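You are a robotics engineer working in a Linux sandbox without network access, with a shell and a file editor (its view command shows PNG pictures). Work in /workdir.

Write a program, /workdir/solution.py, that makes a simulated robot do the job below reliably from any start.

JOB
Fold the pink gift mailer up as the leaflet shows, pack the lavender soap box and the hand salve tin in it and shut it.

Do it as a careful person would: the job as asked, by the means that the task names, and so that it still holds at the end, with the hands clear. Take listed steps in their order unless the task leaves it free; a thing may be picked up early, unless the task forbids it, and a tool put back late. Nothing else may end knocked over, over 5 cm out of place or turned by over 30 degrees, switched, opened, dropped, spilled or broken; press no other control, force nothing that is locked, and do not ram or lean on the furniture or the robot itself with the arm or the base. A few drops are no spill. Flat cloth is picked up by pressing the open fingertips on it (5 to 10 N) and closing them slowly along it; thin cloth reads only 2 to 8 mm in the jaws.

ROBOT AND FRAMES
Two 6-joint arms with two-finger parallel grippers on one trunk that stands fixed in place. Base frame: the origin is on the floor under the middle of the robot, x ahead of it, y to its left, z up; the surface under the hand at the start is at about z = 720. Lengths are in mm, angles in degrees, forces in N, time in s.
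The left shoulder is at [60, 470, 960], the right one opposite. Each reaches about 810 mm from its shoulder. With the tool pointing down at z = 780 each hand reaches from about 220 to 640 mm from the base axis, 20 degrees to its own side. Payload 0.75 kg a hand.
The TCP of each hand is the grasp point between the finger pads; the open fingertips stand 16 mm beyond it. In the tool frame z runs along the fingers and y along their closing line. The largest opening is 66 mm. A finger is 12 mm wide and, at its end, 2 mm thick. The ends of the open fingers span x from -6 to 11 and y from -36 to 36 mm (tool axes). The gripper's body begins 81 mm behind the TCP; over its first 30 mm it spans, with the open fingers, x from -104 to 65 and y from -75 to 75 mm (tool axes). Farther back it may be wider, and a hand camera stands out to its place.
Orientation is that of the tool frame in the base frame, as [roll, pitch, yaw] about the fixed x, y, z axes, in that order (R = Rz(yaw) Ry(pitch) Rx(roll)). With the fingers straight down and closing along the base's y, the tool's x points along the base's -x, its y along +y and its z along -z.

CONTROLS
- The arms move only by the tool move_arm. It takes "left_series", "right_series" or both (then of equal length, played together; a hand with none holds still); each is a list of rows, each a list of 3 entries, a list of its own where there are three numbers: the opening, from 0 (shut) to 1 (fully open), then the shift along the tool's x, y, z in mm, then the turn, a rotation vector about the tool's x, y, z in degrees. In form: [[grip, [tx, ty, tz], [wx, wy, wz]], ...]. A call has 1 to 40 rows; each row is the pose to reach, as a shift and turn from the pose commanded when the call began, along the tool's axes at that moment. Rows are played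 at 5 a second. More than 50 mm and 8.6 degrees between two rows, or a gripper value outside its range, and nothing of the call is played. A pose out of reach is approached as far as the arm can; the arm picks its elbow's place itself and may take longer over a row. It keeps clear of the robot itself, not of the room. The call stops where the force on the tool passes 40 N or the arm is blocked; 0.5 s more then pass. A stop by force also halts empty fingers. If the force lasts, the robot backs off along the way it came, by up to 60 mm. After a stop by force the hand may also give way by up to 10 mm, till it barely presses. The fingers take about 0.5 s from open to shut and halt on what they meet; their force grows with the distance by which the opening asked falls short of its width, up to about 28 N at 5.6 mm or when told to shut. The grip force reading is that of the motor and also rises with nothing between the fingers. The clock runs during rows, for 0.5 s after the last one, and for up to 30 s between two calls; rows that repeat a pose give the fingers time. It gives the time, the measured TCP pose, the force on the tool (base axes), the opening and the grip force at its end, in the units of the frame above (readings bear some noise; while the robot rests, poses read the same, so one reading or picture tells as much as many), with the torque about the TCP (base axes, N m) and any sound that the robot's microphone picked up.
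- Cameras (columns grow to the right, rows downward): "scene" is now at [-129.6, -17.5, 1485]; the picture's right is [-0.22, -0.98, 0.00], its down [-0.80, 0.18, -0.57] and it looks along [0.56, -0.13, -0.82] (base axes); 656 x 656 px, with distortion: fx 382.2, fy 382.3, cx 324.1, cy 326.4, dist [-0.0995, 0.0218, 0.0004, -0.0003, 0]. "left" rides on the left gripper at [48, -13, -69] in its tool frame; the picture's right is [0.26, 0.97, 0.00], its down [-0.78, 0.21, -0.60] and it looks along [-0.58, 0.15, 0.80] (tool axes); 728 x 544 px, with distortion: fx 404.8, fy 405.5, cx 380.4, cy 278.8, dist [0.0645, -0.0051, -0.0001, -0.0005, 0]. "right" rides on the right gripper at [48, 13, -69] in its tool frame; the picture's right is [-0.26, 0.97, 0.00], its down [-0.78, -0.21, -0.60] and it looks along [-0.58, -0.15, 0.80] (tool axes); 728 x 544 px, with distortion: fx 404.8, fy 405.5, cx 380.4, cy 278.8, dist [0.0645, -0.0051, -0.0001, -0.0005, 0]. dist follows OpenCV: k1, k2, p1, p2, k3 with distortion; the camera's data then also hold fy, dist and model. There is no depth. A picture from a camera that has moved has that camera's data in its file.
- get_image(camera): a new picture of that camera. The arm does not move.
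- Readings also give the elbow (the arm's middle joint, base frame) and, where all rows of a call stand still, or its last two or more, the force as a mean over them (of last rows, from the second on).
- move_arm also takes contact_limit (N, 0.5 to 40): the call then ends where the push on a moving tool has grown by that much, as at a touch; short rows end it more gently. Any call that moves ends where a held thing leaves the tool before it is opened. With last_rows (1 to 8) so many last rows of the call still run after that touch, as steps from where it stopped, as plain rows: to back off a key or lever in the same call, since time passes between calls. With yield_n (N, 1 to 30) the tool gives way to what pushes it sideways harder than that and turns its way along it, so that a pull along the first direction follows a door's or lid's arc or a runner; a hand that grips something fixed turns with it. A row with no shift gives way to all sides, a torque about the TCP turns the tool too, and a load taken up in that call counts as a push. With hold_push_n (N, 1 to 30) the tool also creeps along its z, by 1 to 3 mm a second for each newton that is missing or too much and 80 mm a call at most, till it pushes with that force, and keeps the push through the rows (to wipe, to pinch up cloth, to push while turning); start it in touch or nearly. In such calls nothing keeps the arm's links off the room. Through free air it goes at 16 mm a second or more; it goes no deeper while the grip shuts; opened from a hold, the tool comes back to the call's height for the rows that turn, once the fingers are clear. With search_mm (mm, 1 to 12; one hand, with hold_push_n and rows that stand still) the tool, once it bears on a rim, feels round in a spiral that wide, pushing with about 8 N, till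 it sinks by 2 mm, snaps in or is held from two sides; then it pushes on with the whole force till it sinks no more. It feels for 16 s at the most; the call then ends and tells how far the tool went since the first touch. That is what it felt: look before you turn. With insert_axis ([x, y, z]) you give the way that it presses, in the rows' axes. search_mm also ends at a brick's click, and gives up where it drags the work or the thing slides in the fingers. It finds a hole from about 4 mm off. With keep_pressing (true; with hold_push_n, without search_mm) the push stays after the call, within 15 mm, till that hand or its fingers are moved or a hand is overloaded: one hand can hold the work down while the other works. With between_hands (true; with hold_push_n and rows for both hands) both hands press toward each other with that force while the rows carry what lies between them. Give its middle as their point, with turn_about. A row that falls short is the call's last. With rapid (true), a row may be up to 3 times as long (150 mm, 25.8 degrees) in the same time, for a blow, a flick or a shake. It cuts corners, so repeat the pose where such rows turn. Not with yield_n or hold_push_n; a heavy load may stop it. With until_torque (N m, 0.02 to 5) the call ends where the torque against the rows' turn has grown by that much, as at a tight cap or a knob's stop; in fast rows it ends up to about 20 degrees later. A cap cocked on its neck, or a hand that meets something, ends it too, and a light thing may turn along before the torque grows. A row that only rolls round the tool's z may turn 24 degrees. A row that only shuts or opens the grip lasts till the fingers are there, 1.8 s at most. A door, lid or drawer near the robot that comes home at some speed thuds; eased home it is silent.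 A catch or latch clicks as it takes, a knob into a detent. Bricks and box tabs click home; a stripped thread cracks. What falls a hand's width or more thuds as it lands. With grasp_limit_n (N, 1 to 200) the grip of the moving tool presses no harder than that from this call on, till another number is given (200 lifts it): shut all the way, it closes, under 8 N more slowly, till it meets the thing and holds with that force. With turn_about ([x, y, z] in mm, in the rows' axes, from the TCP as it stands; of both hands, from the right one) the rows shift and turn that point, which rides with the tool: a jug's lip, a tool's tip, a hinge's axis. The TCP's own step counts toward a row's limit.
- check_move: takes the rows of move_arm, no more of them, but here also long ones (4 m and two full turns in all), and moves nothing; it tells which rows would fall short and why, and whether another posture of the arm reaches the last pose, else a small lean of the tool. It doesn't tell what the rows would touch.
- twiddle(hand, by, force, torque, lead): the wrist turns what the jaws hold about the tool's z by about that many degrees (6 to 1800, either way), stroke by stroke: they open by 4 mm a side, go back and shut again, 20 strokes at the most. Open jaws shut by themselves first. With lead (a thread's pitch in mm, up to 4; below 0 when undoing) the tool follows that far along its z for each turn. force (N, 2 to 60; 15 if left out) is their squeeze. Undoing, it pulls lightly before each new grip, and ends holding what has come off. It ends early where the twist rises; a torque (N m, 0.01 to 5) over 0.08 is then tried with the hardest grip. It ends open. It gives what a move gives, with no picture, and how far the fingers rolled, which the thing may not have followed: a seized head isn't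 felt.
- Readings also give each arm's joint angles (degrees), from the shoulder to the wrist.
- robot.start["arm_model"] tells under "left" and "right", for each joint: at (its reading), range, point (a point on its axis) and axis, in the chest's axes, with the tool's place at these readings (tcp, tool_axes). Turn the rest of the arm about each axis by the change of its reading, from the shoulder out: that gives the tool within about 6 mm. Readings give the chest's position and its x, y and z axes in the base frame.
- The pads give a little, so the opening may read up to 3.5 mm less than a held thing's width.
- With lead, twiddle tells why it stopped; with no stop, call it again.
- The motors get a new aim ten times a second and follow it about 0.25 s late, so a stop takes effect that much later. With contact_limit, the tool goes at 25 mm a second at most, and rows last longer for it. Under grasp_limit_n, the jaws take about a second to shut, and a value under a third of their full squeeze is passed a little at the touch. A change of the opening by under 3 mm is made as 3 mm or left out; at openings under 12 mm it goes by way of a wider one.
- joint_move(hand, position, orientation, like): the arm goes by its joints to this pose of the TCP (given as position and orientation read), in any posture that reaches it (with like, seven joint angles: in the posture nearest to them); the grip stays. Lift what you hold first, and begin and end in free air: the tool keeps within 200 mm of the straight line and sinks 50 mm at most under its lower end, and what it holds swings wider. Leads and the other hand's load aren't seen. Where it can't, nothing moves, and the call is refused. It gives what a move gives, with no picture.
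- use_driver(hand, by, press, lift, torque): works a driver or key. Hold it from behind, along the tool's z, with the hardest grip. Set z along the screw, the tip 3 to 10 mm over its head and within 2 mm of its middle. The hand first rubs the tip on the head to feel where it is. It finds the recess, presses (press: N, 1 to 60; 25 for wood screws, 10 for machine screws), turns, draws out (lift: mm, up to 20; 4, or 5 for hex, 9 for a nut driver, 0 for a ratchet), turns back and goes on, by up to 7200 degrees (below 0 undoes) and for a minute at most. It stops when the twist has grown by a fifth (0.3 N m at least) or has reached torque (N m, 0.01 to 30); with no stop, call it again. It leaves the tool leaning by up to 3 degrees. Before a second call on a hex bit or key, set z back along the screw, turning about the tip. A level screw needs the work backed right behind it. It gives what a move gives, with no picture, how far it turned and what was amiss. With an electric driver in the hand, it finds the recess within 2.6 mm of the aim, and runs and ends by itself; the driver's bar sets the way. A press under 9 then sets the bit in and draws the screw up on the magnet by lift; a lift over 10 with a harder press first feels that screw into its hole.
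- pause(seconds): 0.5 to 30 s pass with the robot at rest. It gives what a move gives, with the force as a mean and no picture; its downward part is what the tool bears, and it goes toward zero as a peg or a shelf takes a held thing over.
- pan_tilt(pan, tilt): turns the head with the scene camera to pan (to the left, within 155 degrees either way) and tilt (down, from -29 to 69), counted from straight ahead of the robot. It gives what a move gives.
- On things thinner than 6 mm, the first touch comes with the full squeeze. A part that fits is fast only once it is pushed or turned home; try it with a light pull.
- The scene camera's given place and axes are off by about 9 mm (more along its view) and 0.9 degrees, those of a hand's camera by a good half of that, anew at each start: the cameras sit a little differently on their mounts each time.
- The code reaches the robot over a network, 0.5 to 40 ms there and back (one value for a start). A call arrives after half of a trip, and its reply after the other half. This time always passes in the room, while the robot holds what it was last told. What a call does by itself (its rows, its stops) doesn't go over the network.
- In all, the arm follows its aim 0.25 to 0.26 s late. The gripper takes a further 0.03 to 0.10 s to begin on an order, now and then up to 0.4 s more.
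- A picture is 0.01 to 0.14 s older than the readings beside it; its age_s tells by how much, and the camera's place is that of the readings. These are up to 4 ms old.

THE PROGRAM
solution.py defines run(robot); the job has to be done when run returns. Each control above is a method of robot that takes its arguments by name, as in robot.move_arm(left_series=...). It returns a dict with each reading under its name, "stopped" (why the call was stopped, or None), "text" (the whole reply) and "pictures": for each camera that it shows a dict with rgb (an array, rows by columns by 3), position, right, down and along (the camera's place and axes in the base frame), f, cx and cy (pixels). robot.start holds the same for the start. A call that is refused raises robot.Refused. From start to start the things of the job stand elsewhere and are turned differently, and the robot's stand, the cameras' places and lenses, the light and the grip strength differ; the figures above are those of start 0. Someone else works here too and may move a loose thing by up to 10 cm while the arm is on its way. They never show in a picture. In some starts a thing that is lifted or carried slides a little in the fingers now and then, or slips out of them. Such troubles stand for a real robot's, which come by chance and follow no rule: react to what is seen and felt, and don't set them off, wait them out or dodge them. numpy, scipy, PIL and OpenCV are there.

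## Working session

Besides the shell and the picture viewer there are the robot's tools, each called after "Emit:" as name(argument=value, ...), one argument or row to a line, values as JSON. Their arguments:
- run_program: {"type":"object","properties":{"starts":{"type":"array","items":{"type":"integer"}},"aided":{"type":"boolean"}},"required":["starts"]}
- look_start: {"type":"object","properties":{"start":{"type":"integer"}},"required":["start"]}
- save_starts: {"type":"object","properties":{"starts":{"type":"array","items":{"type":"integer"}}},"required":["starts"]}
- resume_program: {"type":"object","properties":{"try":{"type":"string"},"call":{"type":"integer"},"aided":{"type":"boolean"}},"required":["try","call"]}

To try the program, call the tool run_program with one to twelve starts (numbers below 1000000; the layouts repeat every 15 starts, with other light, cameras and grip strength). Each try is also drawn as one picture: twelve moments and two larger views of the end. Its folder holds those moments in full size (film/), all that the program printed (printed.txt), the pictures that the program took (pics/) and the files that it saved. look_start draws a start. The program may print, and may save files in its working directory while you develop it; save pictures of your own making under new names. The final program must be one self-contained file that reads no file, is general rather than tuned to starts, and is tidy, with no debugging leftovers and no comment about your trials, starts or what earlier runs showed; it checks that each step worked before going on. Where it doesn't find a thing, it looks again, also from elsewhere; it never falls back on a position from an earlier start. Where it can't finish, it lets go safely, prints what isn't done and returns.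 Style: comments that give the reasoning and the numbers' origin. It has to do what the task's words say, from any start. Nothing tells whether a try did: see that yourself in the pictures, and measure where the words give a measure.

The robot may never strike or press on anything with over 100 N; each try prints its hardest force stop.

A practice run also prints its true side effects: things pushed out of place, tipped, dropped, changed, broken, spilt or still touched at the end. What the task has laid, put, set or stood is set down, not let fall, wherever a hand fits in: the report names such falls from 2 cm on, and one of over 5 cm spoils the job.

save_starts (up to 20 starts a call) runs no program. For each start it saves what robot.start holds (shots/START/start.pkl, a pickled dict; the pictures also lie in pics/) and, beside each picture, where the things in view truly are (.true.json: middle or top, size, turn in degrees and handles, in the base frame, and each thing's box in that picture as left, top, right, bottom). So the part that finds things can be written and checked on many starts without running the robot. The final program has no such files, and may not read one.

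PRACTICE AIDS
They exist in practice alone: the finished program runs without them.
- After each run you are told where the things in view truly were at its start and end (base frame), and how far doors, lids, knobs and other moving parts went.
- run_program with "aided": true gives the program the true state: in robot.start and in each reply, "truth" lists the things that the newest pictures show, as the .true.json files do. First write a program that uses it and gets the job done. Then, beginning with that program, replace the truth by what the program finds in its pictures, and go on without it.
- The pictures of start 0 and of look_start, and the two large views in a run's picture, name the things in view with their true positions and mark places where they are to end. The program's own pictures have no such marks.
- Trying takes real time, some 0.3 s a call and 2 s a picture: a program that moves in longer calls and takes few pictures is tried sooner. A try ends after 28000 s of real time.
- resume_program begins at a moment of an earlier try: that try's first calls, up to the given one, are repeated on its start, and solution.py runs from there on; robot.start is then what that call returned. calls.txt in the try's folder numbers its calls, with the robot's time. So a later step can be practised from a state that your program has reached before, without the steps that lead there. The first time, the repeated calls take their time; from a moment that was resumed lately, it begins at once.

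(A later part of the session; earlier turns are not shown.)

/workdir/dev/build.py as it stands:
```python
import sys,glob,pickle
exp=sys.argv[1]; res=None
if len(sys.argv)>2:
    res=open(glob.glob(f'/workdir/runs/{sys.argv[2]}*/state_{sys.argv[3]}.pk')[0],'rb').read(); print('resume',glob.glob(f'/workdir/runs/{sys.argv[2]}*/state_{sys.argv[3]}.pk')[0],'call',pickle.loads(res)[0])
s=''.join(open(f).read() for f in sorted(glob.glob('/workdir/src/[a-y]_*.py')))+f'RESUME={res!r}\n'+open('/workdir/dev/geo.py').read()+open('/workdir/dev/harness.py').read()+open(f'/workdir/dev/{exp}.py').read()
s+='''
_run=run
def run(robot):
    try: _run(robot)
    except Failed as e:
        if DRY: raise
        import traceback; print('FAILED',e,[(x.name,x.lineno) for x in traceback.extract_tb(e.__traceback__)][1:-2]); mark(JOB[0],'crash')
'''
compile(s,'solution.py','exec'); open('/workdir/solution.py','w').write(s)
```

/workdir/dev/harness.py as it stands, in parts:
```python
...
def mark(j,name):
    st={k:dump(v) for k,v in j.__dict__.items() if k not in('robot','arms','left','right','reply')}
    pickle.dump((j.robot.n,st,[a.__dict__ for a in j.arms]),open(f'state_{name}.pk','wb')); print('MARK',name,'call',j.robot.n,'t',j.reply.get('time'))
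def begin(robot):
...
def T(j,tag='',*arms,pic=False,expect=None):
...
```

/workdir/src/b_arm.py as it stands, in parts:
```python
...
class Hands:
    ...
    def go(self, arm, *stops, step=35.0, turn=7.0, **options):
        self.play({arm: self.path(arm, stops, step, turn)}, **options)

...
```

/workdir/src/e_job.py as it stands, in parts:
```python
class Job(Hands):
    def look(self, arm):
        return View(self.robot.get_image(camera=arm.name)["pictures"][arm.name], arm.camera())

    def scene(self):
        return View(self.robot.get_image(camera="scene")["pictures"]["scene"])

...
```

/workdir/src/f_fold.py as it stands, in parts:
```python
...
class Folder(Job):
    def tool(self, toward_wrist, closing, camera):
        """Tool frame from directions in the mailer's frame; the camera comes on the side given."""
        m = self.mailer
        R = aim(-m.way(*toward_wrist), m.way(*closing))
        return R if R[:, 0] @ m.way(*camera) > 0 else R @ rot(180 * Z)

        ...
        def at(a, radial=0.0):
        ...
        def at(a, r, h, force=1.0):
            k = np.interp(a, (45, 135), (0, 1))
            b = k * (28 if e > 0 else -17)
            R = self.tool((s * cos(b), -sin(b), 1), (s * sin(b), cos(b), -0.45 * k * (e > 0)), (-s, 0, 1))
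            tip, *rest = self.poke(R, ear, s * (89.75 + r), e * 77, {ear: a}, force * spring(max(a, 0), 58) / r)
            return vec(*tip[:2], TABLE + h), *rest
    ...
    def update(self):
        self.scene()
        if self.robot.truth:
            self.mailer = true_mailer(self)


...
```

```bash
cd /workdir; cat src/c_vision.py src/d_calib.py src/e_job.py
```

```text
# ---------------------------------------------------------------- pictures


def axes_of(picture):
    u, _, vt = np.linalg.svd(np.column_stack([picture["right"], picture["down"], picture["along"]]))
    return u @ vt


class View:
    """A picture with its camera's pose and the colour maps that the fits use."""

    def __init__(self, picture, pose=None):
        self.rgb = np.asarray(picture["rgb"])
        self.f = vec(picture["f"], picture.get("fy", picture["f"]))
        self.c = vec(picture["cx"], picture["cy"])
        self.dist = np.array(picture.get("dist", np.zeros(5)), float)
        self.pose = pose or (np.array(picture["position"], float), axes_of(picture))
        smooth = cv2.GaussianBlur(self.rgb.astype(np.float32), (0, 0), 0.8)
        r, g, b = np.moveaxis(smooth, -1, 0)
        # The card has about as much blue as green; wood and bamboo have far less.
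        self.blue = b
        self.pink = ((b > 0.9 * g) & (r > 1.15 * g) & (r > 110)).astype(np.uint8)
        # Wide dark areas are the robot; the card's dark cut edges are too thin to count.
        dark = cv2.morphologyEx((smooth.max(-1) < 85).astype(np.uint8), cv2.MORPH_OPEN, np.ones((11, 11)))
        self.hidden = cv2.dilate(dark, np.ones((11, 11)))
        self.hidden[:4] = self.hidden[-4:] = self.hidden[:, :4] = self.hidden[:, -4:] = 1

    def project(self, points, pose=None):
        C, R = pose or self.pose
        P = (points - C) @ R
        xy = P[..., :2] / np.maximum(P[..., 2:], 1e-3)
        x, y = xy[..., 0], xy[..., 1]
        k1, k2, p1, p2 = self.dist[:4]
        r = np.minimum(x * x + y * y, 3.0)
        k = 1 + k1 * r + k2 * r * r
        bent = np.stack([x * k + 2 * p1 * x * y + p2 * (r + 2 * x * x),
                         y * k + 2 * p2 * x * y + p1 * (r + 2 * y * y)], -1)
        return bent * self.f + self.c

    def on_plane(self, pixels, z):
        K = np.array([[self.f[0], 0, self.c[0]], [0, self.f[1], self.c[1]], [0, 0, 1]])
        xy = cv2.undistortPoints(np.asarray(pixels, float).reshape(-1, 1, 2), K, self.dist).reshape(-1, 2)
        C, R = self.pose
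        rays = np.column_stack([xy, np.ones(len(xy))]) @ R.T
        return C + rays * ((z - C[2]) / rays[:, 2:])

    def sample(self, image, pixels, order=0, outside=0):
        return map_coordinates(image, [pixels[..., 1], pixels[..., 0]], order=order, cval=outside)

    def find_edges(self, points, along, outward, reach):
        """For points on the card's outline: where the pink ends, within reach pixels across the edge."""
        at = self.project(points)
        t = self.project(points + 0.5 * along) - at
        n = np.stack([t[:, 1], -t[:, 0]], 1) / (np.linalg.norm(t, axis=1, keepdims=True) + 1e-9)
        n *= np.sign(((self.project(points + 0.5 * outward) - at) * n).sum(1, keepdims=True))
        s = np.arange(-reach - 3, reach + 3.01, 0.5)
        line = at[:, None] + n[:, None] * s[:, None]
        blue, hidden = self.sample(self.blue, line, 1), self.sample(self.hidden, line, outside=1)
        drop = np.zeros_like(blue)
        drop[:, 6:-6] = (blue[:, 4:-8] - blue[:, 8:-4]) * self.sample(self.pink, line)[:, :-12]
        drop[hidden > 0] = 0
        i, j = np.arange(len(at)), np.clip((drop * np.exp(-0.5 * (s / reach) ** 2)).argmax(1), 1, len(s) - 2)
        before, peak, after = drop[i, j - 1], drop[i, j], drop[i, j + 1]
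        finer = np.clip(0.5 * (before - after) / (before - 2 * peak + after - 1e-6), -1, 1)
        seen = (hidden[:, len(s) // 2] == 0) & ((points - self.pose[0]) @ self.pose[1][:, 2] > 20)
        return seen, seen & (peak > 22), at + n * (s[j] + 0.5 * finer)[:, None], n


# ---------------------------------------------------------------- the mailer

TABLE = 720.0
CARD = 2.7
# The die line in the mailer's own frame (mm): origin in the middle of the floor, u to the right,
# v toward the lid. Each panel: parent, a point on its crease, the crease's axis, and its outline,
# anticlockwise. Panels of the left side are mirror images of those of the right.
EAR = [(89.75, 62.3), (141, 62.3), (144.8, 66.4), (144.9, 104), (119.7, 118), (89.75, 120)]
HALF = {
    "back ear": ("back", (89.75, 0), -Y, EAR),
    "front ear": ("front", (89.75, 0), -Y, [(u, -v) for u, v in EAR[::-1]]),
    "outer": ("floor", (93.2, 0), -Y, [(93.2, -60.4), (156.3, -60.4), (156.3, 60.4), (93.2, 60.4)]),
    "top": ("outer", (156.3, 0), -Y, [(156.3, -56.6), (163.1, -56.3), (163.1, 56.3), (156.3, 56.6)]),
    "inner": ("top", (163.1, 0), -Y, [(163.1, -56.3), (224.1, -53.4), (224.1, 53.4), (163.1, 56.3)]),
    "wing": ("lid", (81.7, 0), -Y, [(81.7, 124), (96.1, 127.8), (108, 135.8), (117.9, 146.1), (127.3, 158.8),
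                                    (136, 173.3), (136.1, 211.4), (81.7, 230.6)]),
}
PANELS = {
    "floor": (None, (0, 0), X, [(-93.2, -59.1), (93.2, -59.1), (93.2, 59.1), (-93.2, 59.1)]),
    "front": ("floor", (0, -59.1), -X, [(-89.75, -121.9), (-11, -121.9), (-7.5, -114), (0, -111), (7.5, -114),
                                        (11, -121.9), (89.75, -121.9), (89.75, -59.1), (-89.75, -59.1)]),
    "back": ("floor", (0, 59.1), X, [(-89.75, 59.1), (89.75, 59.1), (89.75, 122.1), (-89.75, 122.1)]),
    "lid": ("back", (0, 122.1), X, [(-81.7, 122.1), (81.7, 122.1), (81.7, 236.6), (-81.7, 236.6)]),
    "tuck": ("lid", (0, 236.6), X, [(-77.5, 236.6), (77.5, 236.6), (77.5, 276.5), (71.4, 287.6), (60.1, 293.8),
                                    (-60.1, 293.8), (-71.4, 287.6), (-77.5, 276.5)]),
}
for _side, _s in (("right", 1), ("left", -1)):
    for _name, (_parent, _at, _axis, _outline) in HALF.items():
        PANELS[f"{_side} {_name}"] = (f"{_side} {_parent}" if _parent in HALF else _parent, (_s * _at[0], 0),
                                      _s * _axis, [(_s * u, v) for u, v in _outline[::_s]])
SLOTS = [[(a * 86.65 + du, b * 31 + dv) for du, dv in ((-2.15, -12.3), (-2.15, 12.3), (2.15, 12.3), (2.15, -12.3))]
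         for a in (1, -1) for b in (1, -1)]


def inside_blank(points):
    return np.array([any(cv2.pointPolygonTest(np.float32(p[3]), (float(u), float(v)), False) >= 0
                         for p in PANELS.values()) for u, v in points])


def cut_edges(spacing=3.5):
    """Points along the blank's cut edges: panel, place, direction along the edge and out of the card."""
    out = []
    for name, outline in [(n, p[3]) for n, p in PANELS.items()] + [("floor", s) for s in SLOTS]:
        for a, b in zip(outline, outline[1:] + outline[:1]):
            a, d = vec(*a, 0), vec(*b, 0) - vec(*a, 0)
            count = int(np.linalg.norm(d) / spacing)
            normal = np.cross(unit(d), Z)
            for k in range(count):
                p = a + d * (k + 1) / (count + 1)
                on_tab = abs(p[0]) > 224 and 17 < abs(p[1]) < 45
                if not on_tab and (outline in SLOTS or not inside_blank([(p + normal)[:2]])[0]):
                    out.append((name, p, unit(d), normal))
    return [np.array(column) for column in zip(*out)]


EDGE_PANEL, EDGE_AT, EDGE_ALONG, EDGE_OUT = cut_edges()


class Mailer:
    """Where the mailer lies and how far each crease is folded (degrees)."""

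    def __init__(self, x, y, yaw, folds=None):
        self.x, self.y, self.yaw = x, y, yaw
        self.folds = dict.fromkeys(list(PANELS)[1:], 0.0) | (folds or {})
        self.R = rot(yaw * Z)

    def at(self, u, v, w=0.0):
        return vec(self.x, self.y, TABLE) + self.R @ vec(u, v, w)

    def frame(self, panel):
        """Turn and shift that take a panel's points from the die line to where they are now."""
        parent, (u, v), axis, _ = PANELS[panel]
        if parent is None:
            return self.R, self.at(0, 0)
        R, t = self.frame(parent)
        turn, pivot = rot(self.folds[panel] * axis), vec(u, v, CARD / 2)
        return R @ turn, t + R @ (pivot - turn @ pivot)

    def on(self, panel, u, v, w=0.0):
        R, t = self.frame(panel)
        return t + R @ vec(u, v, w)

    def folded(self, folds):
        return Mailer(self.x, self.y, self.yaw, self.folds | folds)

    def toward(self, to, step):
        """Places on the way to another, about step mm apart at the side walls."""
        d = vec(to.x - self.x, to.y - self.y, to.yaw - self.yaw)
        n = int(max(np.hypot(*d[:2]), 2 * abs(d[2])) / step) + 1
        return [Mailer(*(vec(self.x, self.y, self.yaw) + d * k / n), self.folds) for k in range(1, n + 1)]

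    def way(self, u, v, w):
        return self.R @ unit([u, v, w])

    def flat_edges(self):
        return (EDGE_AT + CARD * Z) @ self.R.T + self.at(0, 0), EDGE_ALONG @ self.R.T, EDGE_OUT @ self.R.T


def outline_score(view, points, outward, margin):
    """How well pink lies inside these edge points and not outside them."""
    score = 0
    for sign in (1, -1):
        pixels = view.project(points - sign * margin * outward)
        score = score + sign * ((view.sample(view.pink, pixels) - 0.5)
                                * (1 - view.sample(view.hidden, pixels, outside=1))).sum(-1)
    return score


def search_flat(view, around, shifts, turns, margin):
    """The best of a grid of places for the flat blank."""
    grid = np.array([(dx, dy, 0) for dx in shifts for dy in shifts], float)
    best = -np.inf, None
    for turn in turns:
        points, _, outward = Mailer(around.x, around.y, around.yaw + turn).flat_edges()
        scores = outline_score(view, points[::4] + grid[:, None], outward[::4], margin)
        k = scores.argmax()
        if scores[k] > best[0]:
            best = scores[k], Mailer(around.x + grid[k, 0], around.y + grid[k, 1], around.yaw + turn)
    return best[1]


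def fit_camera(view, mailer, reaches):
    """Moves the view's camera till the flat blank's outline fits; gives the count of edge points that agree."""
    points, along, outward = mailer.flat_edges()
    for reach in reaches:
        seen, found, edge, n = view.find_edges(points, along, outward, reach)
        if found.sum() < 40:
            return 0
        C, R = view.pose

        def misses(x):
            pixels = view.project(points[found], (C + x[:3], rot(x[3:]) @ R))
            return np.r_[((pixels - edge[found]) * n[found]).sum(1), 0.02 * x[:3], 0.1 * x[3:]]

        fit = least_squares(misses, np.zeros(6), loss="cauchy", f_scale=reach / 4)
        view.pose = C + fit.x[:3], rot(fit.x[3:]) @ R
    good = (np.abs(fit.fun[:-6]) < 0.7).sum()
    return good if good > 0.6 * seen.sum() else 0


def locate_camera(view, mailer, span=40):
    """The camera's true pose from a picture of the flat blank, starting from the pose that it has."""
    seeming = search_flat(view, mailer, np.arange(-span, span + 1, span / 8), np.linspace(-1, 1, 7) * span / 6, 4)
    turn = mailer.R @ seeming.R.T
    view.pose = mailer.at(0, 0) + turn @ (view.pose[0] - seeming.at(0, 0)), turn @ view.pose[1]
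    return fit_camera(view, mailer, (14, 12, 10, 8, 5, 3, 3))


def find_blank(view):
    """Rough place of the flat blank anywhere in a picture."""
    rows, columns = np.nonzero(cv2.morphologyEx(view.pink, cv2.MORPH_OPEN, np.ones((7, 7))))
    spots = view.on_plane(np.column_stack([columns, rows])[::20], TABLE + CARD) if len(rows) else np.zeros((0, 3))
    spots = spots[np.linalg.norm(spots[:, :2], axis=1) < 800]
    if len(spots) < 100:
        return None
    mailer = Mailer(*np.median(spots[:, :2], axis=0), 0.0)
    mailer = search_flat(view, mailer, np.arange(-135, 136, 9), np.arange(-180, 180, 5), 9)
    return search_flat(view, mailer, np.arange(-12, 13, 3), np.arange(-5, 5.1, 1), 5)


# ---------------------------------------------------------------- calibration

# How large each of an arm's errors is likely to be (degrees and mm), in the order of Arm.errors.
ERROR_SIZES = vec(1, 1, 1, 2.5, 1.5, 1.5, 4, 4, 3, 0.3, 0.3, 3.5, 3.5, 3.5, 0.35, 0.35, 0.35)
# Hand attitudes from which the blank is viewed: lean toward the other arm, lean toward the robot,
# roll. They spread over the attitudes that the job uses, so that every joint's error shows.
SURVEY = [(20, 20, 0), (10, 25, -55), (45, 15, -30), (50, -10, 30), (40, 25, 70), (20, -10, 130), (-5, 0, 90),
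          (0, 5, 30)]
# Corners of the gripper's rail, cameras and wrist, in the tool frame.
BODY = np.array([(x, y, z) for x in (-37, 33) for y in (-77, 77) for z in (-77, -103)]
                + [(67, y, z) for y in (-25, 25) for z in (-72, -97)]
                + [(x, y, z) for x, z in ((-120, -120), (-96, -93), (-75, -142)) for y in (-32, 32)]
                + [(x, y, -200) for x in (-40, 40) for y in (-30, 30)], float)
# The deck that carries the arms ends at x = 160 and z = 822; the robot keeps 13 mm more away from it.
DECK_X, DECK_Z = 180.0, 840.0


def attitude(arm, inward, back, roll):
    return rot(-arm.side * inward * X) @ rot(back * Y) @ rot(-arm.side * roll * Z) @ DOWN


def clear_of_deck(tip, R):
    points = tip + (BODY - TIP) @ R.T
    return not ((points[:, 0] < DECK_X + 5) & (points[:, 2] < DECK_Z + 10)).any()


def viewpoint(arm, target, R, distance):
    """Fingertip place from which the hand's camera sees target in its picture's free upper middle."""
    ray = R @ arm.mount[1] @ unit([0, -0.15, 1])
    return target - distance * ray - R @ (arm.mount[0] - TIP)


def fit_errors(arms, shots, mailer):
    """Fits the arms' errors and the blank's place to shots: (arm, joints, camera pose in the mailer's frame)."""
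    def unpack(x):
        return dict(zip(arms, x[3:].reshape(-1, 17))), Mailer(*x[:3])

    def misses(x):
        errors, m = unpack(x)
        out = []
        for arm, q, (C, R) in shots:
            tip, (c, A) = arm.pose(q, errors[arm])[0], arm.camera(q, errors[arm])
            turn = m.R @ R @ A.T
            # The miss is taken at the fingertips, where it matters; a picture is good to 0.3 mm and 0.08 degrees.
            out += [(m.at(*C) + turn @ (tip - c) - tip) / 0.3, rotvec(turn) / 0.08]
        return np.concatenate(out + [e / ERROR_SIZES for e in errors.values()])

    start = np.concatenate([[mailer.x, mailer.y, mailer.yaw]] + [arm.errors for arm in arms])
    fit = least_squares(misses, start, loss="soft_l1", f_scale=3.0, x_scale="jac", max_nfev=30)
    errors, mailer = unpack(fit.x)
    for arm in arms:
        q = arm.joints(*arm.goal, arm.q)
        arm.errors = errors[arm]
        arm.goal = arm.pose(q)
    return mailer, 0.3 * np.linalg.norm(fit.fun[:6 * len(shots)].reshape(-1, 6)[:, :3], axis=1)


class Job(Hands):
    def look(self, arm):
        return View(self.robot.get_image(camera=arm.name)["pictures"][arm.name], arm.camera())

    def scene(self):
        return View(self.robot.get_image(camera="scene")["pictures"]["scene"])

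    def home(self, arm):
        return vec(330, 300 * arm.side, 930), DOWN, 1.0

    def calibrate(self):
        for arm in self.arms:
            self.set_joints(arm, arm.q)
        self.both([self.home(self.left)], [self.home(self.right)])
        self.mailer = find_blank(self.scene())
        shots = []
        for arm in self.arms:
            for angles in SURVEY:
                R = attitude(arm, *angles)
                for distance in (230, 260, 290):
                    tip = viewpoint(arm, self.mailer.at(0, 20), R, distance)
                    if tip[2] > 790 and clear_of_deck(tip, R) and arm.joints(tip, R, arm.q) is not None:
                        break
                else:
                    print("no view", angles)
                    continue
                self.go(arm, (tip, R))
                view = self.look(arm)
                good = locate_camera(view, self.mailer)
                if good > 100:
                    m = self.mailer
                    shots.append((arm, arm.q, (m.R.T @ (view.pose[0] - m.at(0, 0)), m.R.T @ view.pose[1])))
                else:
                    print("bad view", angles, good)
            self.go(arm, self.home(arm))
        self.mailer, misses = fit_errors(self.arms, shots, self.mailer)
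        print("calibrated", misses.round(1), self.left.errors.round(1), self.right.errors.round(1))
```

```bash
cd /workdir; for f in e20 rollbase e18 e19 geo dry e9 mont; do echo "## $f"; cat dev/$f.py; done; ls runs | tail -8; cat runs/049_start5/printed.txt | tail -20
```

```text
## e20
def mk(j,arm):
    s, m = -arm.side, j.mailer
    def at(u, w, lean, opening=0.0, force=(0, 0), v=-14):
        closing = vec(s * cos(lean), 0, -sin(lean))
        R = j.tool((s * sin(lean), 0, cos(lean)), closing, (0, -1, 0))
        return (m.at(s * u, v, w) + m.way(*closing) * opening / 2, R, opening / OPENING, m.R @ vec(s * force[0], 0, force[1]))
    def cap(lean,d,h=72,force=(0,0),hu=91):
        return at(hu-d*sin(lean),h-d*cos(lean),lean,(95.2-hu+d*sin(lean))/cos(lean),force)
    def shove(phi,r=50,force=0,h=66):
        o=j.left if arm is j.right else j.right
        R=j.tool((-0.48 * s, -0.04, 0.87), (0, 1, 0), (s, 0, 1))
        n=vec(s*cos(phi),0,-sin(phi))
        return m.at(s*(86.4-r*sin(phi)),-14,h-r*cos(phi))-m.way(*n)*(1.35+6*abs(m.way(*n)@R[:,0])),R,0.6,force*m.way(*n)
    return at,cap,shove
def run(robot):
    j=begin(robot); self=j; R,L=j.right,j.left; arm,other=R,L; name='right'; s=1
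    m=j.mailer
    at,cap,shove=mk(j,arm)
    A=j.tool((s*.9,.35,1),(-.35*s,.9,0),(-s,0,1))
    j.play({arm:j.reach(arm,m.at(s*100,108,105),A,0.0,m.way(s,0,.3)*75)})
    j.go(arm,(m.at(s*100,56,105),),(m.at(s*100,95,105),),(m.at(s*175,85,120),),step=15)
    A=j.tool((s*.9,-.4,1),(.4*s,.9,0),(-s,0,1))
    j.go(arm,(m.at(s*150,-90,75),A),(m.at(s*70,-85,48),))
    j.go(arm,(m.at(s*70,-63.5,48),None,None,m.way(0,1,0)*.5),(),(m.at(s*70,-80,48),None,None,0),(m.at(s*150,-80,80),),step=12)
    j.play({arm: j.reach(arm, *at(232, 8, 45)[:3], 40 * Z)})
    j.go(arm, at(230, 2, 45), at(220, 2, 45, force=(-2.5, 0)), at(218, 10, 45, force=(-2.5, 0.4)), at(213, 22, 48, force=(-2, 0.4)), step=4)
    arc=lambda a,r,*k:at(93.2+r*cos(a),r*sin(a),*k)
    j.go(arm, arc(20,118,50,0,(-1,.5)),arc(32,115,50,0,(-1,.5)),arc(45,112,50,0,(-1,.5)),arc(60,110,50,0,(-1,.3)),arc(75,108,50,10,(-1,0)),arc(88,104,52,25,(-1,0)), step=10)
    T(j,'up',arm,expect={'right outer':75,'right inner':30})
    j.go(arm, at(78, 95, 55, 40),at(68,84,58,50),step=8)
    j.go(arm,at(67,72,60,56), cap(62,24),cap(62,24,68,(0,-10)),(),step=4)
    T(j,'cap',arm,other,expect={'right outer':88,'right inner':45,'right top':80},pic=True); mark(j,'cap')
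    j.let_go(other,(m.at(0,-14,65),shove(65)[1],0.6),shove(75,48))
    j.go(other,*[shove(phi,50,1) for phi in (60,45,30,20)],step=6)
    T(j,'shove 20',arm,other,expect={'right outer':90,'right inner':70,'right top':90},pic=True)
    j.go(arm,cap(62,24,72,(-1.5,0)))
    T(j,'eased',arm,other)
    j.go(other,*[shove(phi,51,2) for phi in (12,6,0)],(),step=4)
    T(j,'shove 0',arm,other,expect={'right outer':90,'right inner':110,'right top':70},pic=True); mark(j,'shoved')
    for f in (6,12,20):
        j.go(arm,cap(62,24,68,(-2,-f)),(),()); T(j,f'press {f}',arm,other)
    mark(j,'pressed')
    j.go(other,shove(20,50)); T(j,'back',arm,other)
    j.go(arm,cap(62,24,76)); T(j,'up',arm,other)
## rollbase
def mk(j,arm):
    s, m = -arm.side, j.mailer
    def at(u, w, lean, opening=0.0, force=(0, 0), v=-13):
        closing = vec(s * cos(lean), 0, -sin(lean))
        R = j.tool((s * sin(lean), 0, cos(lean)), closing, (0, -1, 0))
        return (m.at(s * u, v, w) + m.way(*closing) * opening / 2, R, opening / OPENING, m.R @ vec(s * force[0], 0, force[1]))
    def cap(lean,d,h=72,force=(0,0),hu=91):
        return at(hu-d*sin(lean),h-d*cos(lean),lean,(95.2-hu+d*sin(lean))/cos(lean),force)
    def shove(phi,r=50,force=0,h=66):
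        o=j.left if arm is j.right else j.right
        R=j.tool((-0.41 * s, -0.03, 0.91), (0, 1, 0), (s, 0, 1))
        n=vec(s*cos(phi),0,-sin(phi))
        return m.at(s*(86.4-r*sin(phi)),-11,h-r*cos(phi))-m.way(*n)*(1.35+6*abs(m.way(*n)@R[:,0])),R,0.52,force*m.way(*n)
    return at,cap,shove
## e18
def mk(j,arm):
    s, m = -arm.side, j.mailer
    def at(u, w, lean, opening=0.0, force=(0, 0), v=8):
        closing = vec(s * cos(lean), 0, -sin(lean))
        R = j.tool((s * sin(lean), 0, cos(lean)), closing, (0, -1, 0))
        return (m.at(s * u, v, w) + m.way(*closing) * opening / 2, R, opening / OPENING, m.R @ vec(s * force[0], 0, force[1]))
    def cap(lean,d,h=72,force=(0,0),hu=91):
        return at(hu-d*sin(lean),h-d*cos(lean),lean,(95.2-hu+d*sin(lean))/cos(lean),force)
    def shove(phi,r=50,force=0,h=66):
        o=j.left if arm is j.right else j.right
        R=j.tool((-0.53 * s, -0.07, 0.85), (0, 1, 0), (s, 0, 1))
        n=vec(s*cos(phi),0,-sin(phi))
        return m.at(s*(86.4-r*sin(phi)),-26,h-r*cos(phi))-m.way(*n)*(1.35+6*abs(m.way(*n)@R[:,0])),R,0.0,force*m.way(*n)
    return at,cap,shove
def run(robot):
    j=begin(robot); self=j; R,L=j.right,j.left; arm,other=R,L; name='right'; s=1
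    m=j.mailer
    if DRY: j.mailer=m=m.folded({'right outer':88,'right inner':46,'right top':78,'front':86,'back':84})
    at,cap,shove=mk(j,arm)
    def grip(phi,r,lean,front,force=0):
        u,w=86.6-r*sin(phi)-1.35*cos(phi),66-r*cos(phi)
        opening=(95-u)/cos(lean); closing=vec(s*cos(lean),0,-sin(lean))
        A=j.tool((s*sin(lean)*cos(front),-sin(front),cos(lean)*cos(front)),closing,(0,-1,0))
        return m.at(s*u,np.interp(lean,(40,62),(-3,8)),w)+m.way(*closing)*opening/2,A,opening/OPENING,force*Z
    j.go(arm,cap(62,21,68,(0,-5)))
    j.let_go(other,(other.goal[0]+80*Z,),(other.goal[0]+m.way(-s,0,.8)*180,))
    for g in ((50,24,50,3,-2),(42,28,38,11,-1),(30,33,20,16,-1),(20,37,8,16,0),(10,37,2,16,.5),(0,37,0,16,.5)):
        j.go(arm,grip(*g),step=5,turn=5)
        T(j,f'grip {g[0]}',arm,expect={'right outer':90,'right inner':100-g[0],'right top':80},pic=g[0] in(30,0))
    j.go(arm,(None,None,0.0),(),()); T(j,'squeezed',arm); mark(j,'squeezed')
    for f in (8,16,22):
        j.go(arm,(None,None,None,-f*Z),(),()); T(j,f'down {f}',arm)
    j.go(arm,(None,None,None,-3*Z),(None,None,0.3),(),()); T(j,'opened',arm); mark(j,'opened')
## e19
def run(robot):
    j=begin(robot); arm=j.right
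    j.go(arm,(None,None,None,-6*Z),()); T(j,'down',arm)
    for g in (14,8,5,3,2):
        j.go(arm,(),(),(),(),grasp_limit_n=g); T(j,f"limit {g} w {arm.width} f {j.reply['right_finger_force']}",arm)
    j.go(arm,(None,None,None,-12*Z),(),()); T(j,'down',arm)
    j.go(arm,(None,None,None,0),(None,None,0.3),(),(),grasp_limit_n=200); T(j,'opened',arm); mark(j,'opened')
## geo
from scipy.spatial import ConvexHull
def _box(x,y,z): return np.array([(a,b,c) for a in x for b in y for c in z],float)
def pieces(width):
    """convex pieces of the gripper, tool frame relative to TIP"""
    out={}
    for s in (1,-1):
        h=width/2
        out['f+' if s>0 else 'f-']=np.array([(x,s*(h+y),z) for x,y,z in [(-3,0,16),(9,0,16),(-3,2,16),(9,2,16),(-27,4,-50),(30,4,-50),(-27,30,-50),(30,30,-50),(-27,4,-78),(30,4,-78),(-27,36,-78),(30,36,-78)]],float)
    out['rail']=_box((-37,32),(-75,75),(-78,-102)); out['d405']=np.array([(x,y,z) for y in(-30,30) for x,z in((-118,-120),(-95,-94),(-65,-115),(-75,-140),(-20,-125),(-20,-140))],float)
    out['cube']=_box((40,66),(-25,25),(-74,-97)); out['wrist']=_box((-30,35),(-35,35),(-102,-215))
    return {k:v-TIP for k,v in out.items()}
_H={}
def hulls(width):
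    k=round(width)
    if k not in _H: _H[k]={n:(P,ConvexHull(P).equations,ConvexHull(P).simplices) for n,P in pieces(k).items()}
    return _H[k]
def _grid(o):
    o=np.float32(o); P=[(u,v) for u in np.arange(o[:,0].min(),o[:,0].max(),4) for v in np.arange(o[:,1].min(),o[:,1].max(),4) if cv2.pointPolygonTest(o,(float(u),float(v)),False)>=0]
    P+=[a+(b-a)*t for a,b in zip(o,np.roll(o,-1,0)) for t in np.arange(0,1,2/np.linalg.norm(b-a))]
    return np.column_stack([np.array(P),np.full(len(P),CARD/2)])
GRID={n:_grid(p[3]) for n,p in PANELS.items()}
def clash(m,tip,R,width,margin=0,other=None):
    out=[]
    for n,G in GRID.items():
        A,t=m.frame(n); P=(G@A.T+t-tip)@R
        for k,(V,E,_) in hulls(width).items():
            d=(P@E[:,:3].T+E[:,3]).max(1).min()-CARD/2
            if d<margin: out.append(f'{k}/{n}:{d:.0f}')
    for k,(V,E,_) in hulls(width).items():
        W=V@R.T+tip
        if W[:,2].min()-TABLE<margin: out.append(f'{k}/table:{W[:,2].min()-TABLE:.0f}')
        if other:
            S=np.concatenate([W+(np.roll(W,i,0)-W)*t for i in range(1,len(W)//2+1) for t in(0,.25,.5,.75)])
            for k2,(V2,E2,_) in hulls(other[2]).items():
                d=(((S-other[0])@other[1])@E2[:,:3].T+E2[:,3]).max(1).min()
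                if d<20: out.append(f'{k}/OTHER {k2}:{d:.0f}')
    return out
def draw(m,hands,eye=(0.5,-1,0.6),size=420,scale=1.05):
    e=m.R@unit(eye); r=unit(np.cross(Z,e)); u=np.cross(e,r); c=m.at(0,0,70); im=np.full((size,size,3),235,np.uint8); zb=np.full((size,size),-1e9); yy,xx=np.mgrid[:size,:size]
    def poly(P,col,edge):
        Q=np.column_stack([size/2+scale*(P-c)@r,size/2-scale*(P-c)@u,(P-c)@e]); n=np.cross(Q[1]-Q[0],Q[-1]-Q[0])
        if abs(n[2])<1e-6: return
        k=np.zeros((size,size),np.uint8); cv2.fillPoly(k,[np.int32(Q[:,:2].round())],1)
        if edge: cv2.polylines(k,[np.int32(Q[:,:2].round())],True,2)
        z=np.clip(Q[0,2]-(n[0]*(xx-Q[0,0])+n[1]*(yy-Q[0,1]))/n[2],Q[:,2].min(),Q[:,2].max()); ok=(k>0)&(z>zb-.5); zb[ok]=z[ok]
        sh=.55+.45*abs(unit(np.cross(P[1]-P[0],P[-1]-P[0]))@unit([.3,.5,1])); im[ok]=np.array(col)*sh; im[ok&(k==2)]=(60,40,90)
    for n,p in PANELS.items(): poly(np.array([m.on(n,*q,CARD/2) for q in p[3]]),(200,170,255),True)
    for (tip,R,w),col in zip(hands,((200,140,90),(110,170,110))):
        for V,E,S in hulls(w).values():
            for s in S: poly(V[s]@R.T+tip,col,False)
    return im
## dry
"""Kinematic dry run of solution.py (resume builds only): checks reach and row limits."""
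import runpy,pickle,os,sys,numpy as np
from scipy.spatial.transform import Rotation
g=runpy.run_path('/workdir/solution.py'); os.makedirs('/tmp/dry',exist_ok=True); os.chdir('/tmp/dry')
G=g['run'].__globals__; G['DRY']=True
for k in ('BAND','BAND_LOADED','SAG','GIVE'): G[k]=G[k]*0
g=G
st=pickle.load(open('/workdir/shots/12/start.pkl','rb'))
class Fake:
    class Refused(Exception): pass
    def __init__(s):
        n,_,arms=pickle.loads(g['RESUME']); s.arms={}; s.t=0
        for d in arms:
            a=g['Arm'].__new__(g['Arm']); a.bearing=np.zeros(3); a.__dict__.update(d); s.arms[a.name]=a
        s.start=s.reply()
    def reply(s):
        r=dict(stopped=None,text='time',pictures=st['pictures'],time=s.t,truth=[])
        for n,a in s.arms.items():
            p,R=a.nominal(a.q); r[n+'_position']=p; r[n+'_orientation']=Rotation.from_matrix(R).as_euler('xyz',degrees=True)
            r[n+'_joint angles']=np.insert(a.q,2,0); r[n+'_gripper_width']=round(66*a.grip,1); r[n+'_wrist_force']=[0,0,0]; r[n+'_finger_force']=0; r[n+'_wrist_torque']=[0,0,0]
        return r
    def move_arm(s,**kw):
        for n,a in s.arms.items():
            if n+'_series' not in kw: continue
            p0,R0=a.command; last=(p0,R0)
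            for grip,t,w in kw[n+'_series']:
                p,R=p0+R0@np.array(t),R0@g['rot'](w)
                assert g['rows_for'](last,(p,R),50,8.6)==1,'row too long'
                q=a.solve(p,R,a.q); last=(p,R)
                if np.abs(q-a.q).max()>25: print('  DRY big joint step',n,(q-a.q).round(),q.round())
                a.way=np.clip(a.way+(q-a.q)/.125,-1,1); a.q=q+g['SAG']*a.torques(q,np.zeros(3))[0]; a.grip=grip
                tip,A=a.pose()
                if not g['clear_of_deck'](tip,A): print('  DRY deck',n,tip.round())
                low=(tip+(g['BODY']-g['TIP'])@A.T)[:,2].min()
                if low<724: print('  DRY body low',n,tip.round(),low.round())
            a.command=last; k=len(kw[n+'_series'])
        s.t+=.5+.2*k
        return s.reply()
    def get_image(s,camera): return s.reply()
    def pause(s,seconds): return s.reply()
    def pan_tilt(s,**kw): return s.reply()
    def joint_move(s,hand,position,orientation,like=None):
        a=s.arms[hand]; a.command=(np.array(position),Rotation.from_euler('xyz',orientation,degrees=True).as_matrix()); a.q=a.solve(*a.command,a.q if like is None else np.delete(like,2)); return s.reply()
if '-q' in sys.argv: g['run'].__globals__['T']=lambda *a,**k:None
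f=Fake()
try: g['run'](f)
except G['Failed'] as e:
    import traceback; print('FAILED',e,[(x.name,x.lineno) for x in traceback.extract_tb(e.__traceback__)][1:-2]); tb=e.__traceback__
    while tb.tb_next: tb=tb.tb_next
    l=tb.tb_frame.f_locals
    if 'near' in l and 'tip' in l: a=l.get('arm',l['self']); print('near',l['near'],'solve',a.solve(l['tip']-l['R']@G['TIP'],l['R'],l['near'] if l['near'] is not None else 1))
    sys.exit()
if 1: print('dry ok, time',round(f.t))
## e9
def run(robot):
    j=begin(robot)
    j.fold_ears(); mark(j,'ears')
## mont
import sys
from PIL import Image, ImageDraw
def mont(files,cols=2,scale=1.0,out='/workdir/pics/m.png',rot=False,crop=None):
    ims=[Image.open(f).convert('RGB') for f in files]
    if crop: ims=[i.crop(crop) for i in ims]
    ims=[i.rotate(180) if rot else i for i in ims]
    ims=[i.resize((int(i.width*scale),int(i.height*scale)),Image.LANCZOS) for i in ims]
    w=max(i.width for i in ims);h=max(i.height for i in ims)
    W=Image.new('RGB',(cols*w,((len(ims)+cols-1)//cols)*h))
    for k,(i,f) in enumerate(zip(ims,files)):
        ImageDraw.Draw(i).text((3,3),f.split('/')[-1],fill=(255,255,0)); W.paste(i,((k%cols)*w,(k//cols)*h))
    W.save(out)
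if __name__=='__main__':
    a=sys.argv[1:]; rot='-r' in a; a=[x for x in a if x!='-r']
    mont(a[2:],int(a[0]),float(a[1]),rot=rot)
042_start5
043_start5
044_start5
045_start5
046_start5
047_start5
048_start5
049_start5
[169] down: F=85 B=84 lfe=85 lbe=81 rO=90 rT=69 rI=111 rW=1 | off [ 1.5 -6.1] -0.7 tilt 1 z 723.0 | r miss [ 1 -2 1] F [-0 1 -0] w 8 f-/right outer:-1 f+/right top:1 f-/right top:1 f+/right inner:-0
[170] limit 14 w 8.6 f 14.2: | off [ 1.2 -8.3] -0.6 tilt 1 z 722.0 | r miss [ 1 -3 1] F [-0 1 2] w 9 f-/right outer:-0 f+/right inner:-0
[171] limit 8 w 9.0 f 8.1: | off [ 0.8 -8.5] -0.5 | r miss [ 1 -3 1] F [-1 1 2] w 9 f-/right outer:0 f+/right inner:-0
[172] limit 5 w 9.0 f 7.5: | off [ 1. -8.5] -0.5 | r miss [ 1 -3 1] F [-0 1 0] w 9 f-/right outer:-0 f+/right inner:-0
[173] limit 3 w 9.0 f 4.6: | off [ 2.1 -9.2] -0.6 | r miss [ 2 -4 0] F [ 2 -1 0] w 9 f-/right outer:-0 f+/right inner:-0
[174] limit 2 w 9.0 f 4.7: | off [ 2.1 -9.2] -0.6 | r miss [ 2 -4 0] F [ 2 -1 1] w 9 f-/right outer:-0 f+/right inner:-0
[175] down: rT=75 rI=105 | off [ 2.1 -9.2] -0.6 | r miss [ 2 -3 -2] F [-1 1 5] w 9 f-/right outer:-0 f+/right inner:-0
[176] opened: | off [ 2.5 -9.6] -0.4 | r miss [ 2 -3 -1] F [-0 0 -2] w 20
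MARK opened call 176 t 346.9
```

View /workdir/start0/pics/000_scene.png

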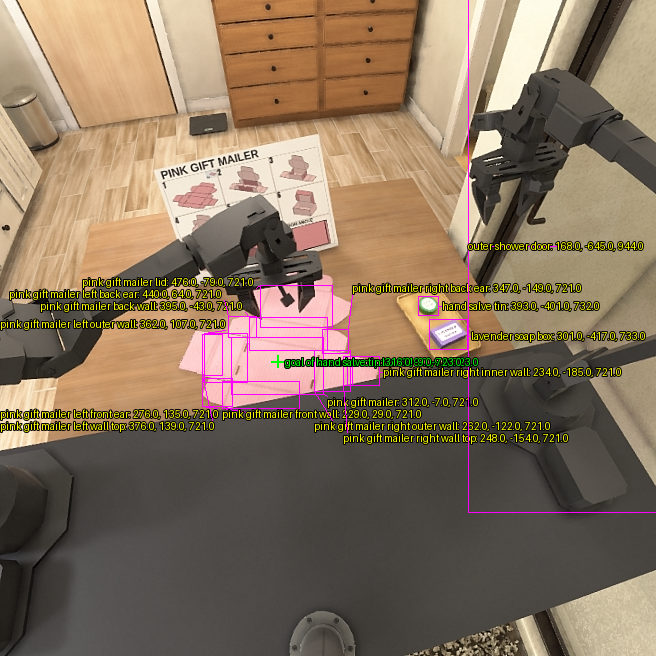

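```bash
cd /workdir; ls pics | head -50; ls runs/049_start5 runs/049_start5/film; cat shots/5/pics/*scene*.true.json | head -c 5000
```

```text
a.png
all.png
m.png
runs/049_start5:
calls.txt
film
film.png
printed.txt
solution.py
state_opened.pk

runs/049_start5/film:
00_329s.png
01_329s.png
02_329s.png
03_347s.png
04_347s.png
05_347s.png
06_347s.png
07_347s.png
08_347s.png
09_347s.png
10_347s.png
11_347s.png
{"time_s": 0.0, "things": [{"name": "pink gift mailer", "centre": [302.0, -43.0, 721.0], "size": [186.0, 118.0, 3.0], "yaw": -125.0, "tilt": 0, "foot_top_z": [720.0, 723.0], "box": [267, 317, 356, 374]}, {"name": "lavender soap box", "centre": [311.0, -372.0, 733.0], "size": [75.0, 50.0, 19.0], "yaw": -88.0, "tilt": 0, "foot_top_z": [724.0, 743.0], "box": [420, 313, 455, 337]}, {"name": "pink gift mailer inside", "top": [306.0, -45.0, 723.0], "size": [142.0, 91.0], "yaw": -125.0}, {"name": "hand salve tin", "centre": [404.0, -375.0, 732.0], "size": [49.0, 49.0, 17.0], "yaw": -92.0, "tilt": 0, "foot_top_z": [724.0, 741.0], "box": [417, 288, 437, 305]}, {"name": "pink gift mailer left outer wall", "centre": [374.0, 59.0, 721.0], "moves": "turns", "axis": [0.82, -0.58, 0.0], "pivot": [356.0, 33.0, 721.0], "now": -0.0, "shut_open": [90.0, 0.0], "box": [245, 309, 290, 353]}, {"name": "pink gift mailer back wall", "centre": [376.0, -95.0, 721.0], "moves": "turns", "axis": [-0.58, -0.82, 0.0], "pivot": [351.0, -77.0, 721.0], "now": -0.0, "shut_open": [90.0, 0.0], "box": [291, 301, 364, 343]}, {"name": "pink gift mailer left back ear", "centre": [442.0, 1.0, 721.0], "handles": [[451.0, 20.0, 721.0]], "moves": "turns", "axis": [0.82, -0.58, 0.0], "pivot": [429.0, -22.0, 721.0], "now": 0.0, "shut_open": [90.0, 0.0], "box": [274, 298, 302, 317]}, {"name": "pink gift mailer left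 wall top", "centre": [394.0, 88.0, 721.0], "moves": "turns", "axis": [0.82, -0.58, 0.0], "pivot": [392.0, 85.0, 721.0], "now": 0.0, "shut_open": [90.0, 0.0], "box": [244, 309, 269, 342]}, {"name": "pink gift mailer front wall", "centre": [229.0, 9.0, 721.0], "moves": "turns", "axis": [0.58, 0.82, 0.0], "pivot": [254.0, -9.0, 721.0], "now": 0.0, "shut_open": [90.0, 0.0], "box": [254, 353, 315, 381]}, {"name": "pink gift mailer left front ear", "centre": [296.0, 103.0, 721.0], "handles": [[312.0, 118.0, 721.0]], "moves": "turns", "axis": [0.82, -0.58, 0.0], "pivot": [280.0, 83.0, 721.0], "now": -0.0, "shut_open": [90.0, 0.0], "box": [239, 347, 267, 373]}, {"name": "pink gift mailer left inner wall", "centre": [414.0, 116.0, 721.0], "handles": [[428.0, 135.0, 721.0]], "moves": "turns", "axis": [0.82, -0.58, 0.0], "pivot": [396.0, 90.0, 721.0], "now": 0.0, "shut_open": [90.0, 0.0], "box": [225, 301, 267, 341]}, {"name": "pink gift mailer left lid wing", "centre": [510.0, -61.0, 721.0], "handles": [[533.0, -49.0, 721.0]], "moves": "turns", "axis": [0.82, -0.58, 0.0], "pivot": [495.0, -78.0, 721.0], "now": 0.0, "shut_open": [90.0, 0.0], "box": [296, 273, 322, 301]}, {"name": "pink gift mailer lid", "centre": [449.0, -146.0, 721.0], "moves": "turns", "axis": [-0.58, -0.82, 0.0], "pivot": [402.0, -113.0, 721.0], "now": -0.0, "shut_open": [90.0, 0.0], "box": [305, 273, 377, 324]}, {"name": "pink gift mailer right outer wall", "centre": [230.0, -145.0, 721.0], "moves": "turns", "axis": [-0.82, 0.58, 0.0], "pivot": [249.0, -119.0, 721.0], "now": -0.0, "shut_open": [90.0, 0.0], "box": [343, 344, 379, 370]}, {"name": "pink gift mailer right back ear", "centre": [308.0, -189.0, 721.0], "handles": [[293.0, -204.0, 721.0]], "moves": "turns", "axis": [-0.82, 0.58, 0.0], "pivot": [325.0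, -169.0, 721.0], "now": 0.0, "shut_open": [90.0, 0.0], "box": [355, 325, 380, 350]}, {"name": "outer shower door", "centre": [168.0, -645.0, 944.0], "handles": [[415.0, -602.0, 1050.0]], "moves": "slides", "axis": [-1.0, 0.0, 0.0], "now": 0.0, "shut_open": [0.0, 580.0], "box": [473, -15, 664, 517]}]}
```

```bash
cd /workdir; cat > dev/e22.py <<'EOF'
def run(robot):
    j=begin(robot); arm=j.right; s=1
    j.go(arm,(arm.goal[0]+60*Z,))
    j.update(); m=j.mailer; T(j,'lifted',arm)
    A=j.tool((0.1*s,-0.28,1),(s,0,0),(0,-1,0))
    j.go(arm,(m.at(87*s,-5,85),A,0.0))
    j.go(arm,(m.at(87*s,-5,70),),step=4); T(j,'touch',arm)
    for f in (5,10,15,20,25):
        j.go(arm,(m.at(87*s,-5,67),None,None,-f*Z),(),()); T(j,f'press {f}',arm)
    j.go(arm,(None,None,None,0),(arm.goal[0]+60*Z,)); T(j,'up',arm)
    mark(j,'pressed')
    v=j.look(arm)
    j.scene(); T(j,'end',arm)
    print(j.robot.truth.keys())
    for k in('right wall top','right inner wall','right outer wall'): print(j.robot.truth.get(k))
EOF
python3 dev/build.py e22 049 opened && python3 dev/dry.py
```

```text
resume /workdir/runs/049_start5/state_opened.pk call 176
[178] lifted: | r q [ 56 33 90 -24 46 64]
[180] touch: | r q [ 54 34 92 -14 39 55]
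[181] press 5: | r q [ 54 35 92 -14 39 55]
[182] press 10: | r q [ 54 35 92 -14 39 55]
[183] press 15: | r q [ 54 35 92 -14 39 55]
[184] press 20: | r q [ 54 35 92 -14 39 55]
[185] press 25: | r q [ 54 35 92 -14 39 55]
[186] up: | r q [ 54 29 89 -13 47 53]
MARK pressed call 186 t 10.7
[188] end: | r q [ 54 29 89 -13 47 53]
dict_keys([])
None
None
None
dry ok, time 11
```

Emit:
resume_program(
  try="runs/049_start5",
  call=176,
  aided=true,
)

```text
start 5: the program ran to its end; ended at 358 s after 12 calls; force stops 0; side effects: none; picture: runs/050_start5/film.png
truly, at the start (base frame, mm): pink gift mailer middle [302.0, -43.0, 721.0], turned -125.0 degrees; lavender soap box middle [311.0, -372.0, 733.0], turned -88.0 degrees; pink gift mailer inside top [306.0, -45.0, 723.0], turned -125.0 degrees; hand salve tin middle [404.0, -375.0, 732.0], turned -92.0 degrees; pink gift mailer left outer wall middle [374.0, 59.0, 721.0], turned to -0.0 degrees (shut 90.0, open 0.0); pink gift mailer back wall middle [376.0, -95.0, 721.0], turned to -0.0 degrees (shut 90.0, open 0.0); pink gift mailer left back ear middle [442.0, 1.0, 721.0], turned to 0.0 degrees (shut 90.0, open 0.0); pink gift mailer left wall top middle [394.0, 88.0, 721.0], turned to 0.0 degrees (shut 90.0, open 0.0); pink gift mailer front wall middle [229.0, 9.0, 721.0], turned to 0.0 degrees (shut 90.0, open 0.0); pink gift mailer left front ear middle [296.0, 103.0, 721.0], turned to -0.0 degrees (shut 90.0, open 0.0); pink gift mailer left inner wall middle [414.0, 116.0, 721.0], turned to 0.0 degrees (shut 90.0, open 0.0); pink gift mailer left lid wing middle [510.0, -61.0, 721.0], turned to 0.0 degrees (shut 90.0, open 0.0); pink gift mailer lid middle [449.0, -146.0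, 721.0], turned to -0.0 degrees (shut 90.0, open 0.0); pink gift mailer right outer wall middle [230.0, -145.0, 721.0], turned to -0.0 degrees (shut 90.0, open 0.0); pink gift mailer right back ear middle [308.0, -189.0, 721.0], turned to 0.0 degrees (shut 90.0, open 0.0); outer shower door middle [168.0, -645.0, 944.0], slid to 0.0 (shut 0.0, open 580.0)
truly, at the end (base frame, mm): pink gift mailer middle [381.0, 6.0, 721.0], turned -86.0 degrees; lavender soap box middle [311.0, -372.0, 733.0], turned -88.0 degrees; pink gift mailer inside top [385.0, 6.0, 723.0], turned -86.0 degrees; hand salve tin middle [404.0, -375.0, 732.0], turned -92.0 degrees; pink gift mailer right wall top middle [388.0, -84.0, 784.0], turned to 90.6 degrees (shut 90.0, open 0.0); pink gift mailer left lid wing middle [436.0, 115.0, 843.0], turned to 0.0 degrees (shut 90.0, open 0.0); pink gift mailer right inner wall middle [387.0, -81.0, 753.0], turned to 88.8 degrees (shut 90.0, open 0.0); pink gift mailer right outer wall middle [388.0, -88.0, 753.0], turned to 89.5 degrees (shut 90.0, open 0.0); pink gift mailer lid middle [444.0, 10.0, 842.0], turned to 0.3 degrees (shut 90.0, open 0.0); pink gift mailer left front ear middle [340.0, 95.0, 753.0], turned to 85.1 degrees (shut 90.0, open 0.0); pink gift mailer left wall top middle [369.0, 165.0, 722.0], turned to 0.1 degrees (shut 90.0, open 0.0); pink gift mailer tuck flap middle [446.0, 10.0, 927.0], turned to -0.0 degrees (shut 90.0, open 0.0); pink gift mailer left back ear middle [408.0, 102.0, 753.0], turned to 81.3 degrees (shut 90.0, open 0.0); pink gift mailer left inner wall middle [367.0, 199.0, 722.0], turned to 0.2 degrees (shut 90.0, open 0.0); pink gift mailer left outer wall middle [372.0, 130.0, 722.0], turned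 to 0.2 degrees (shut 90.0, open 0.0); pink gift mailer front wall middle [321.0, 1.0, 753.0], turned to 88.0 degrees (shut 90.0, open 0.0)
truly, parts that move: pink gift mailer left outer wall turns from 90 (shut) to 0 (open) degrees: -0 at the start, -0 to 0.3 on the way, 0.2 at the end; pink gift mailer back wall turns from 90 (shut) to 0 (open) degrees: -0 at the start, -0 to 87.9 on the way, 87.9 at the end; pink gift mailer left back ear turns from 90 (shut) to 0 (open) degrees: 0 at the start, 0 to 81.4 on the way, 81.3 at the end; pink gift mailer left wall top turns from 90 (shut) to 0 (open) degrees: 0 at the start, 0 to 0.1 on the way, 0.1 at the end; pink gift mailer front wall turns from 90 (shut) to 0 (open) degrees: 0 at the start, 0 to 88 on the way, 88 at the end; pink gift mailer left front ear turns from 90 (shut) to 0 (open) degrees: -0 at the start, -0 to 85.2 on the way, 85.1 at the end; pink gift mailer left inner wall turns from 90 (shut) to 0 (open) degrees: 0 at the start, 0 to 0.2 on the way, 0.2 at the end; pink gift mailer left lid wing turns from 90 (shut) to 0 (open) degrees: 0 at the start, 0 to 0 on the way, 0 at the end
[178] lifted: F=85 B=84 lfe=85 lbe=81 rO=90 rT=74 rI=105 rW=1 | off [0. 0.] 0.0 | r miss [-4 -1 1] F [ 0 -0 -3] w 20
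[180] touch: | off [0. 0.] 0.0 | r miss [ 2 0 -1] F [-0 -1 2] w 0 f+/right top:0 f-/right top:0 f+/right inner:-0 f-/right inner:0
   MSG 181 heard: click, click
[181] press 5: F=88 B=88 rT=81 rI=98 | off [0. 0.] 0.0 | r miss [ 1 -0 1] F [-0 0 9] w 0 d405/tuck:-3 f+/right top:0 f-/right top:0 f+/right inner:-0 f-/right inner:0
[182] press 10: | off [0. 0.] -0.0 | r miss [ 1 -0 1] F [ 1 -1 12] w 0 d405/tuck:-3 f+/right top:0 f-/right top:0 f+/right inner:-0 f-/right inner:0
[183] press 15: rT=82 | off [0. 0.] -0.0 | r miss [2 0 1] F [-0 0 16] w 0 d405/tuck:-4 f+/right top:0 f-/right top:0 f+/right inner:-0 f-/right inner:0
[184] press 20: rT=85 rI=95 | off [0. 0.] -0.0 | r miss [2 0 1] F [-1 2 21] w 0 d405/tuck:-4 f+/right top:0 f-/right top:0 f+/right inner:-0 f-/right inner:0
[185] press 25: rT=91 rI=89 | off [0. 0.] -0.0 tilt 1 z 722.0 | r miss [2 0 0] F [-2 2 26] w 0 d405/tuck:-4 f+/right top:0 f-/right top:0 f+/right inner:-0 f-/right inner:1
[186] up: | off [ 0.5 -0.1] 0.0 | r miss [-0 1 2] F [-1 0 -2] w 0
MARK pressed call 186 t 358.1
[188] end: | off [ 0.7 -0.1] 0.1 | r miss [-0 1 2] F [-1 0 -2] w 0
dict_keys(['pink gift mailer', 'lavender soap box', 'inside', 'hand salve tin', 'right wall top', 'right lid wing', 'right inner wall', 'right outer wall', 'left lid wing', 'lid', 'left front ear', 'back wall', 'left back ear', 'left wall top', 'front wall', 'left inner wall', 'tuck flap', 'left outer wall'])
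{'name': 'pink gift mailer right wall top', 'centre': [388.0, -84.0, 784.0], 'moves': 'turns', 'axis': [-1.0, -0.07, 0.0], 'pivot': [388.0, -88.0, 784.0], 'now': 90.6, 'shut_open': [90.0, 0.0], 'n': 188}
{'name': 'pink gift mailer right inner wall', 'centre': [387.0, -81.0, 753.0], 'handles': [[387.0, -80.0, 730.0]], 'moves': 'turns', 'axis': [-1.0, -0.07, 0.0], 'pivot': [387.0, -81.0, 784.0], 'now': 88.8, 'shut_open': [90.0, 0.0], 'n': 188}
{'name': 'pink gift mailer right outer wall', 'centre': [388.0, -88.0, 753.0], 'moves': 'turns', 'axis': [-1.0, -0.07, 0.0], 'pivot': [388.0, -87.0, 721.0], 'now': 89.5, 'shut_open': [90.0, 0.0], 'n': 188}
```

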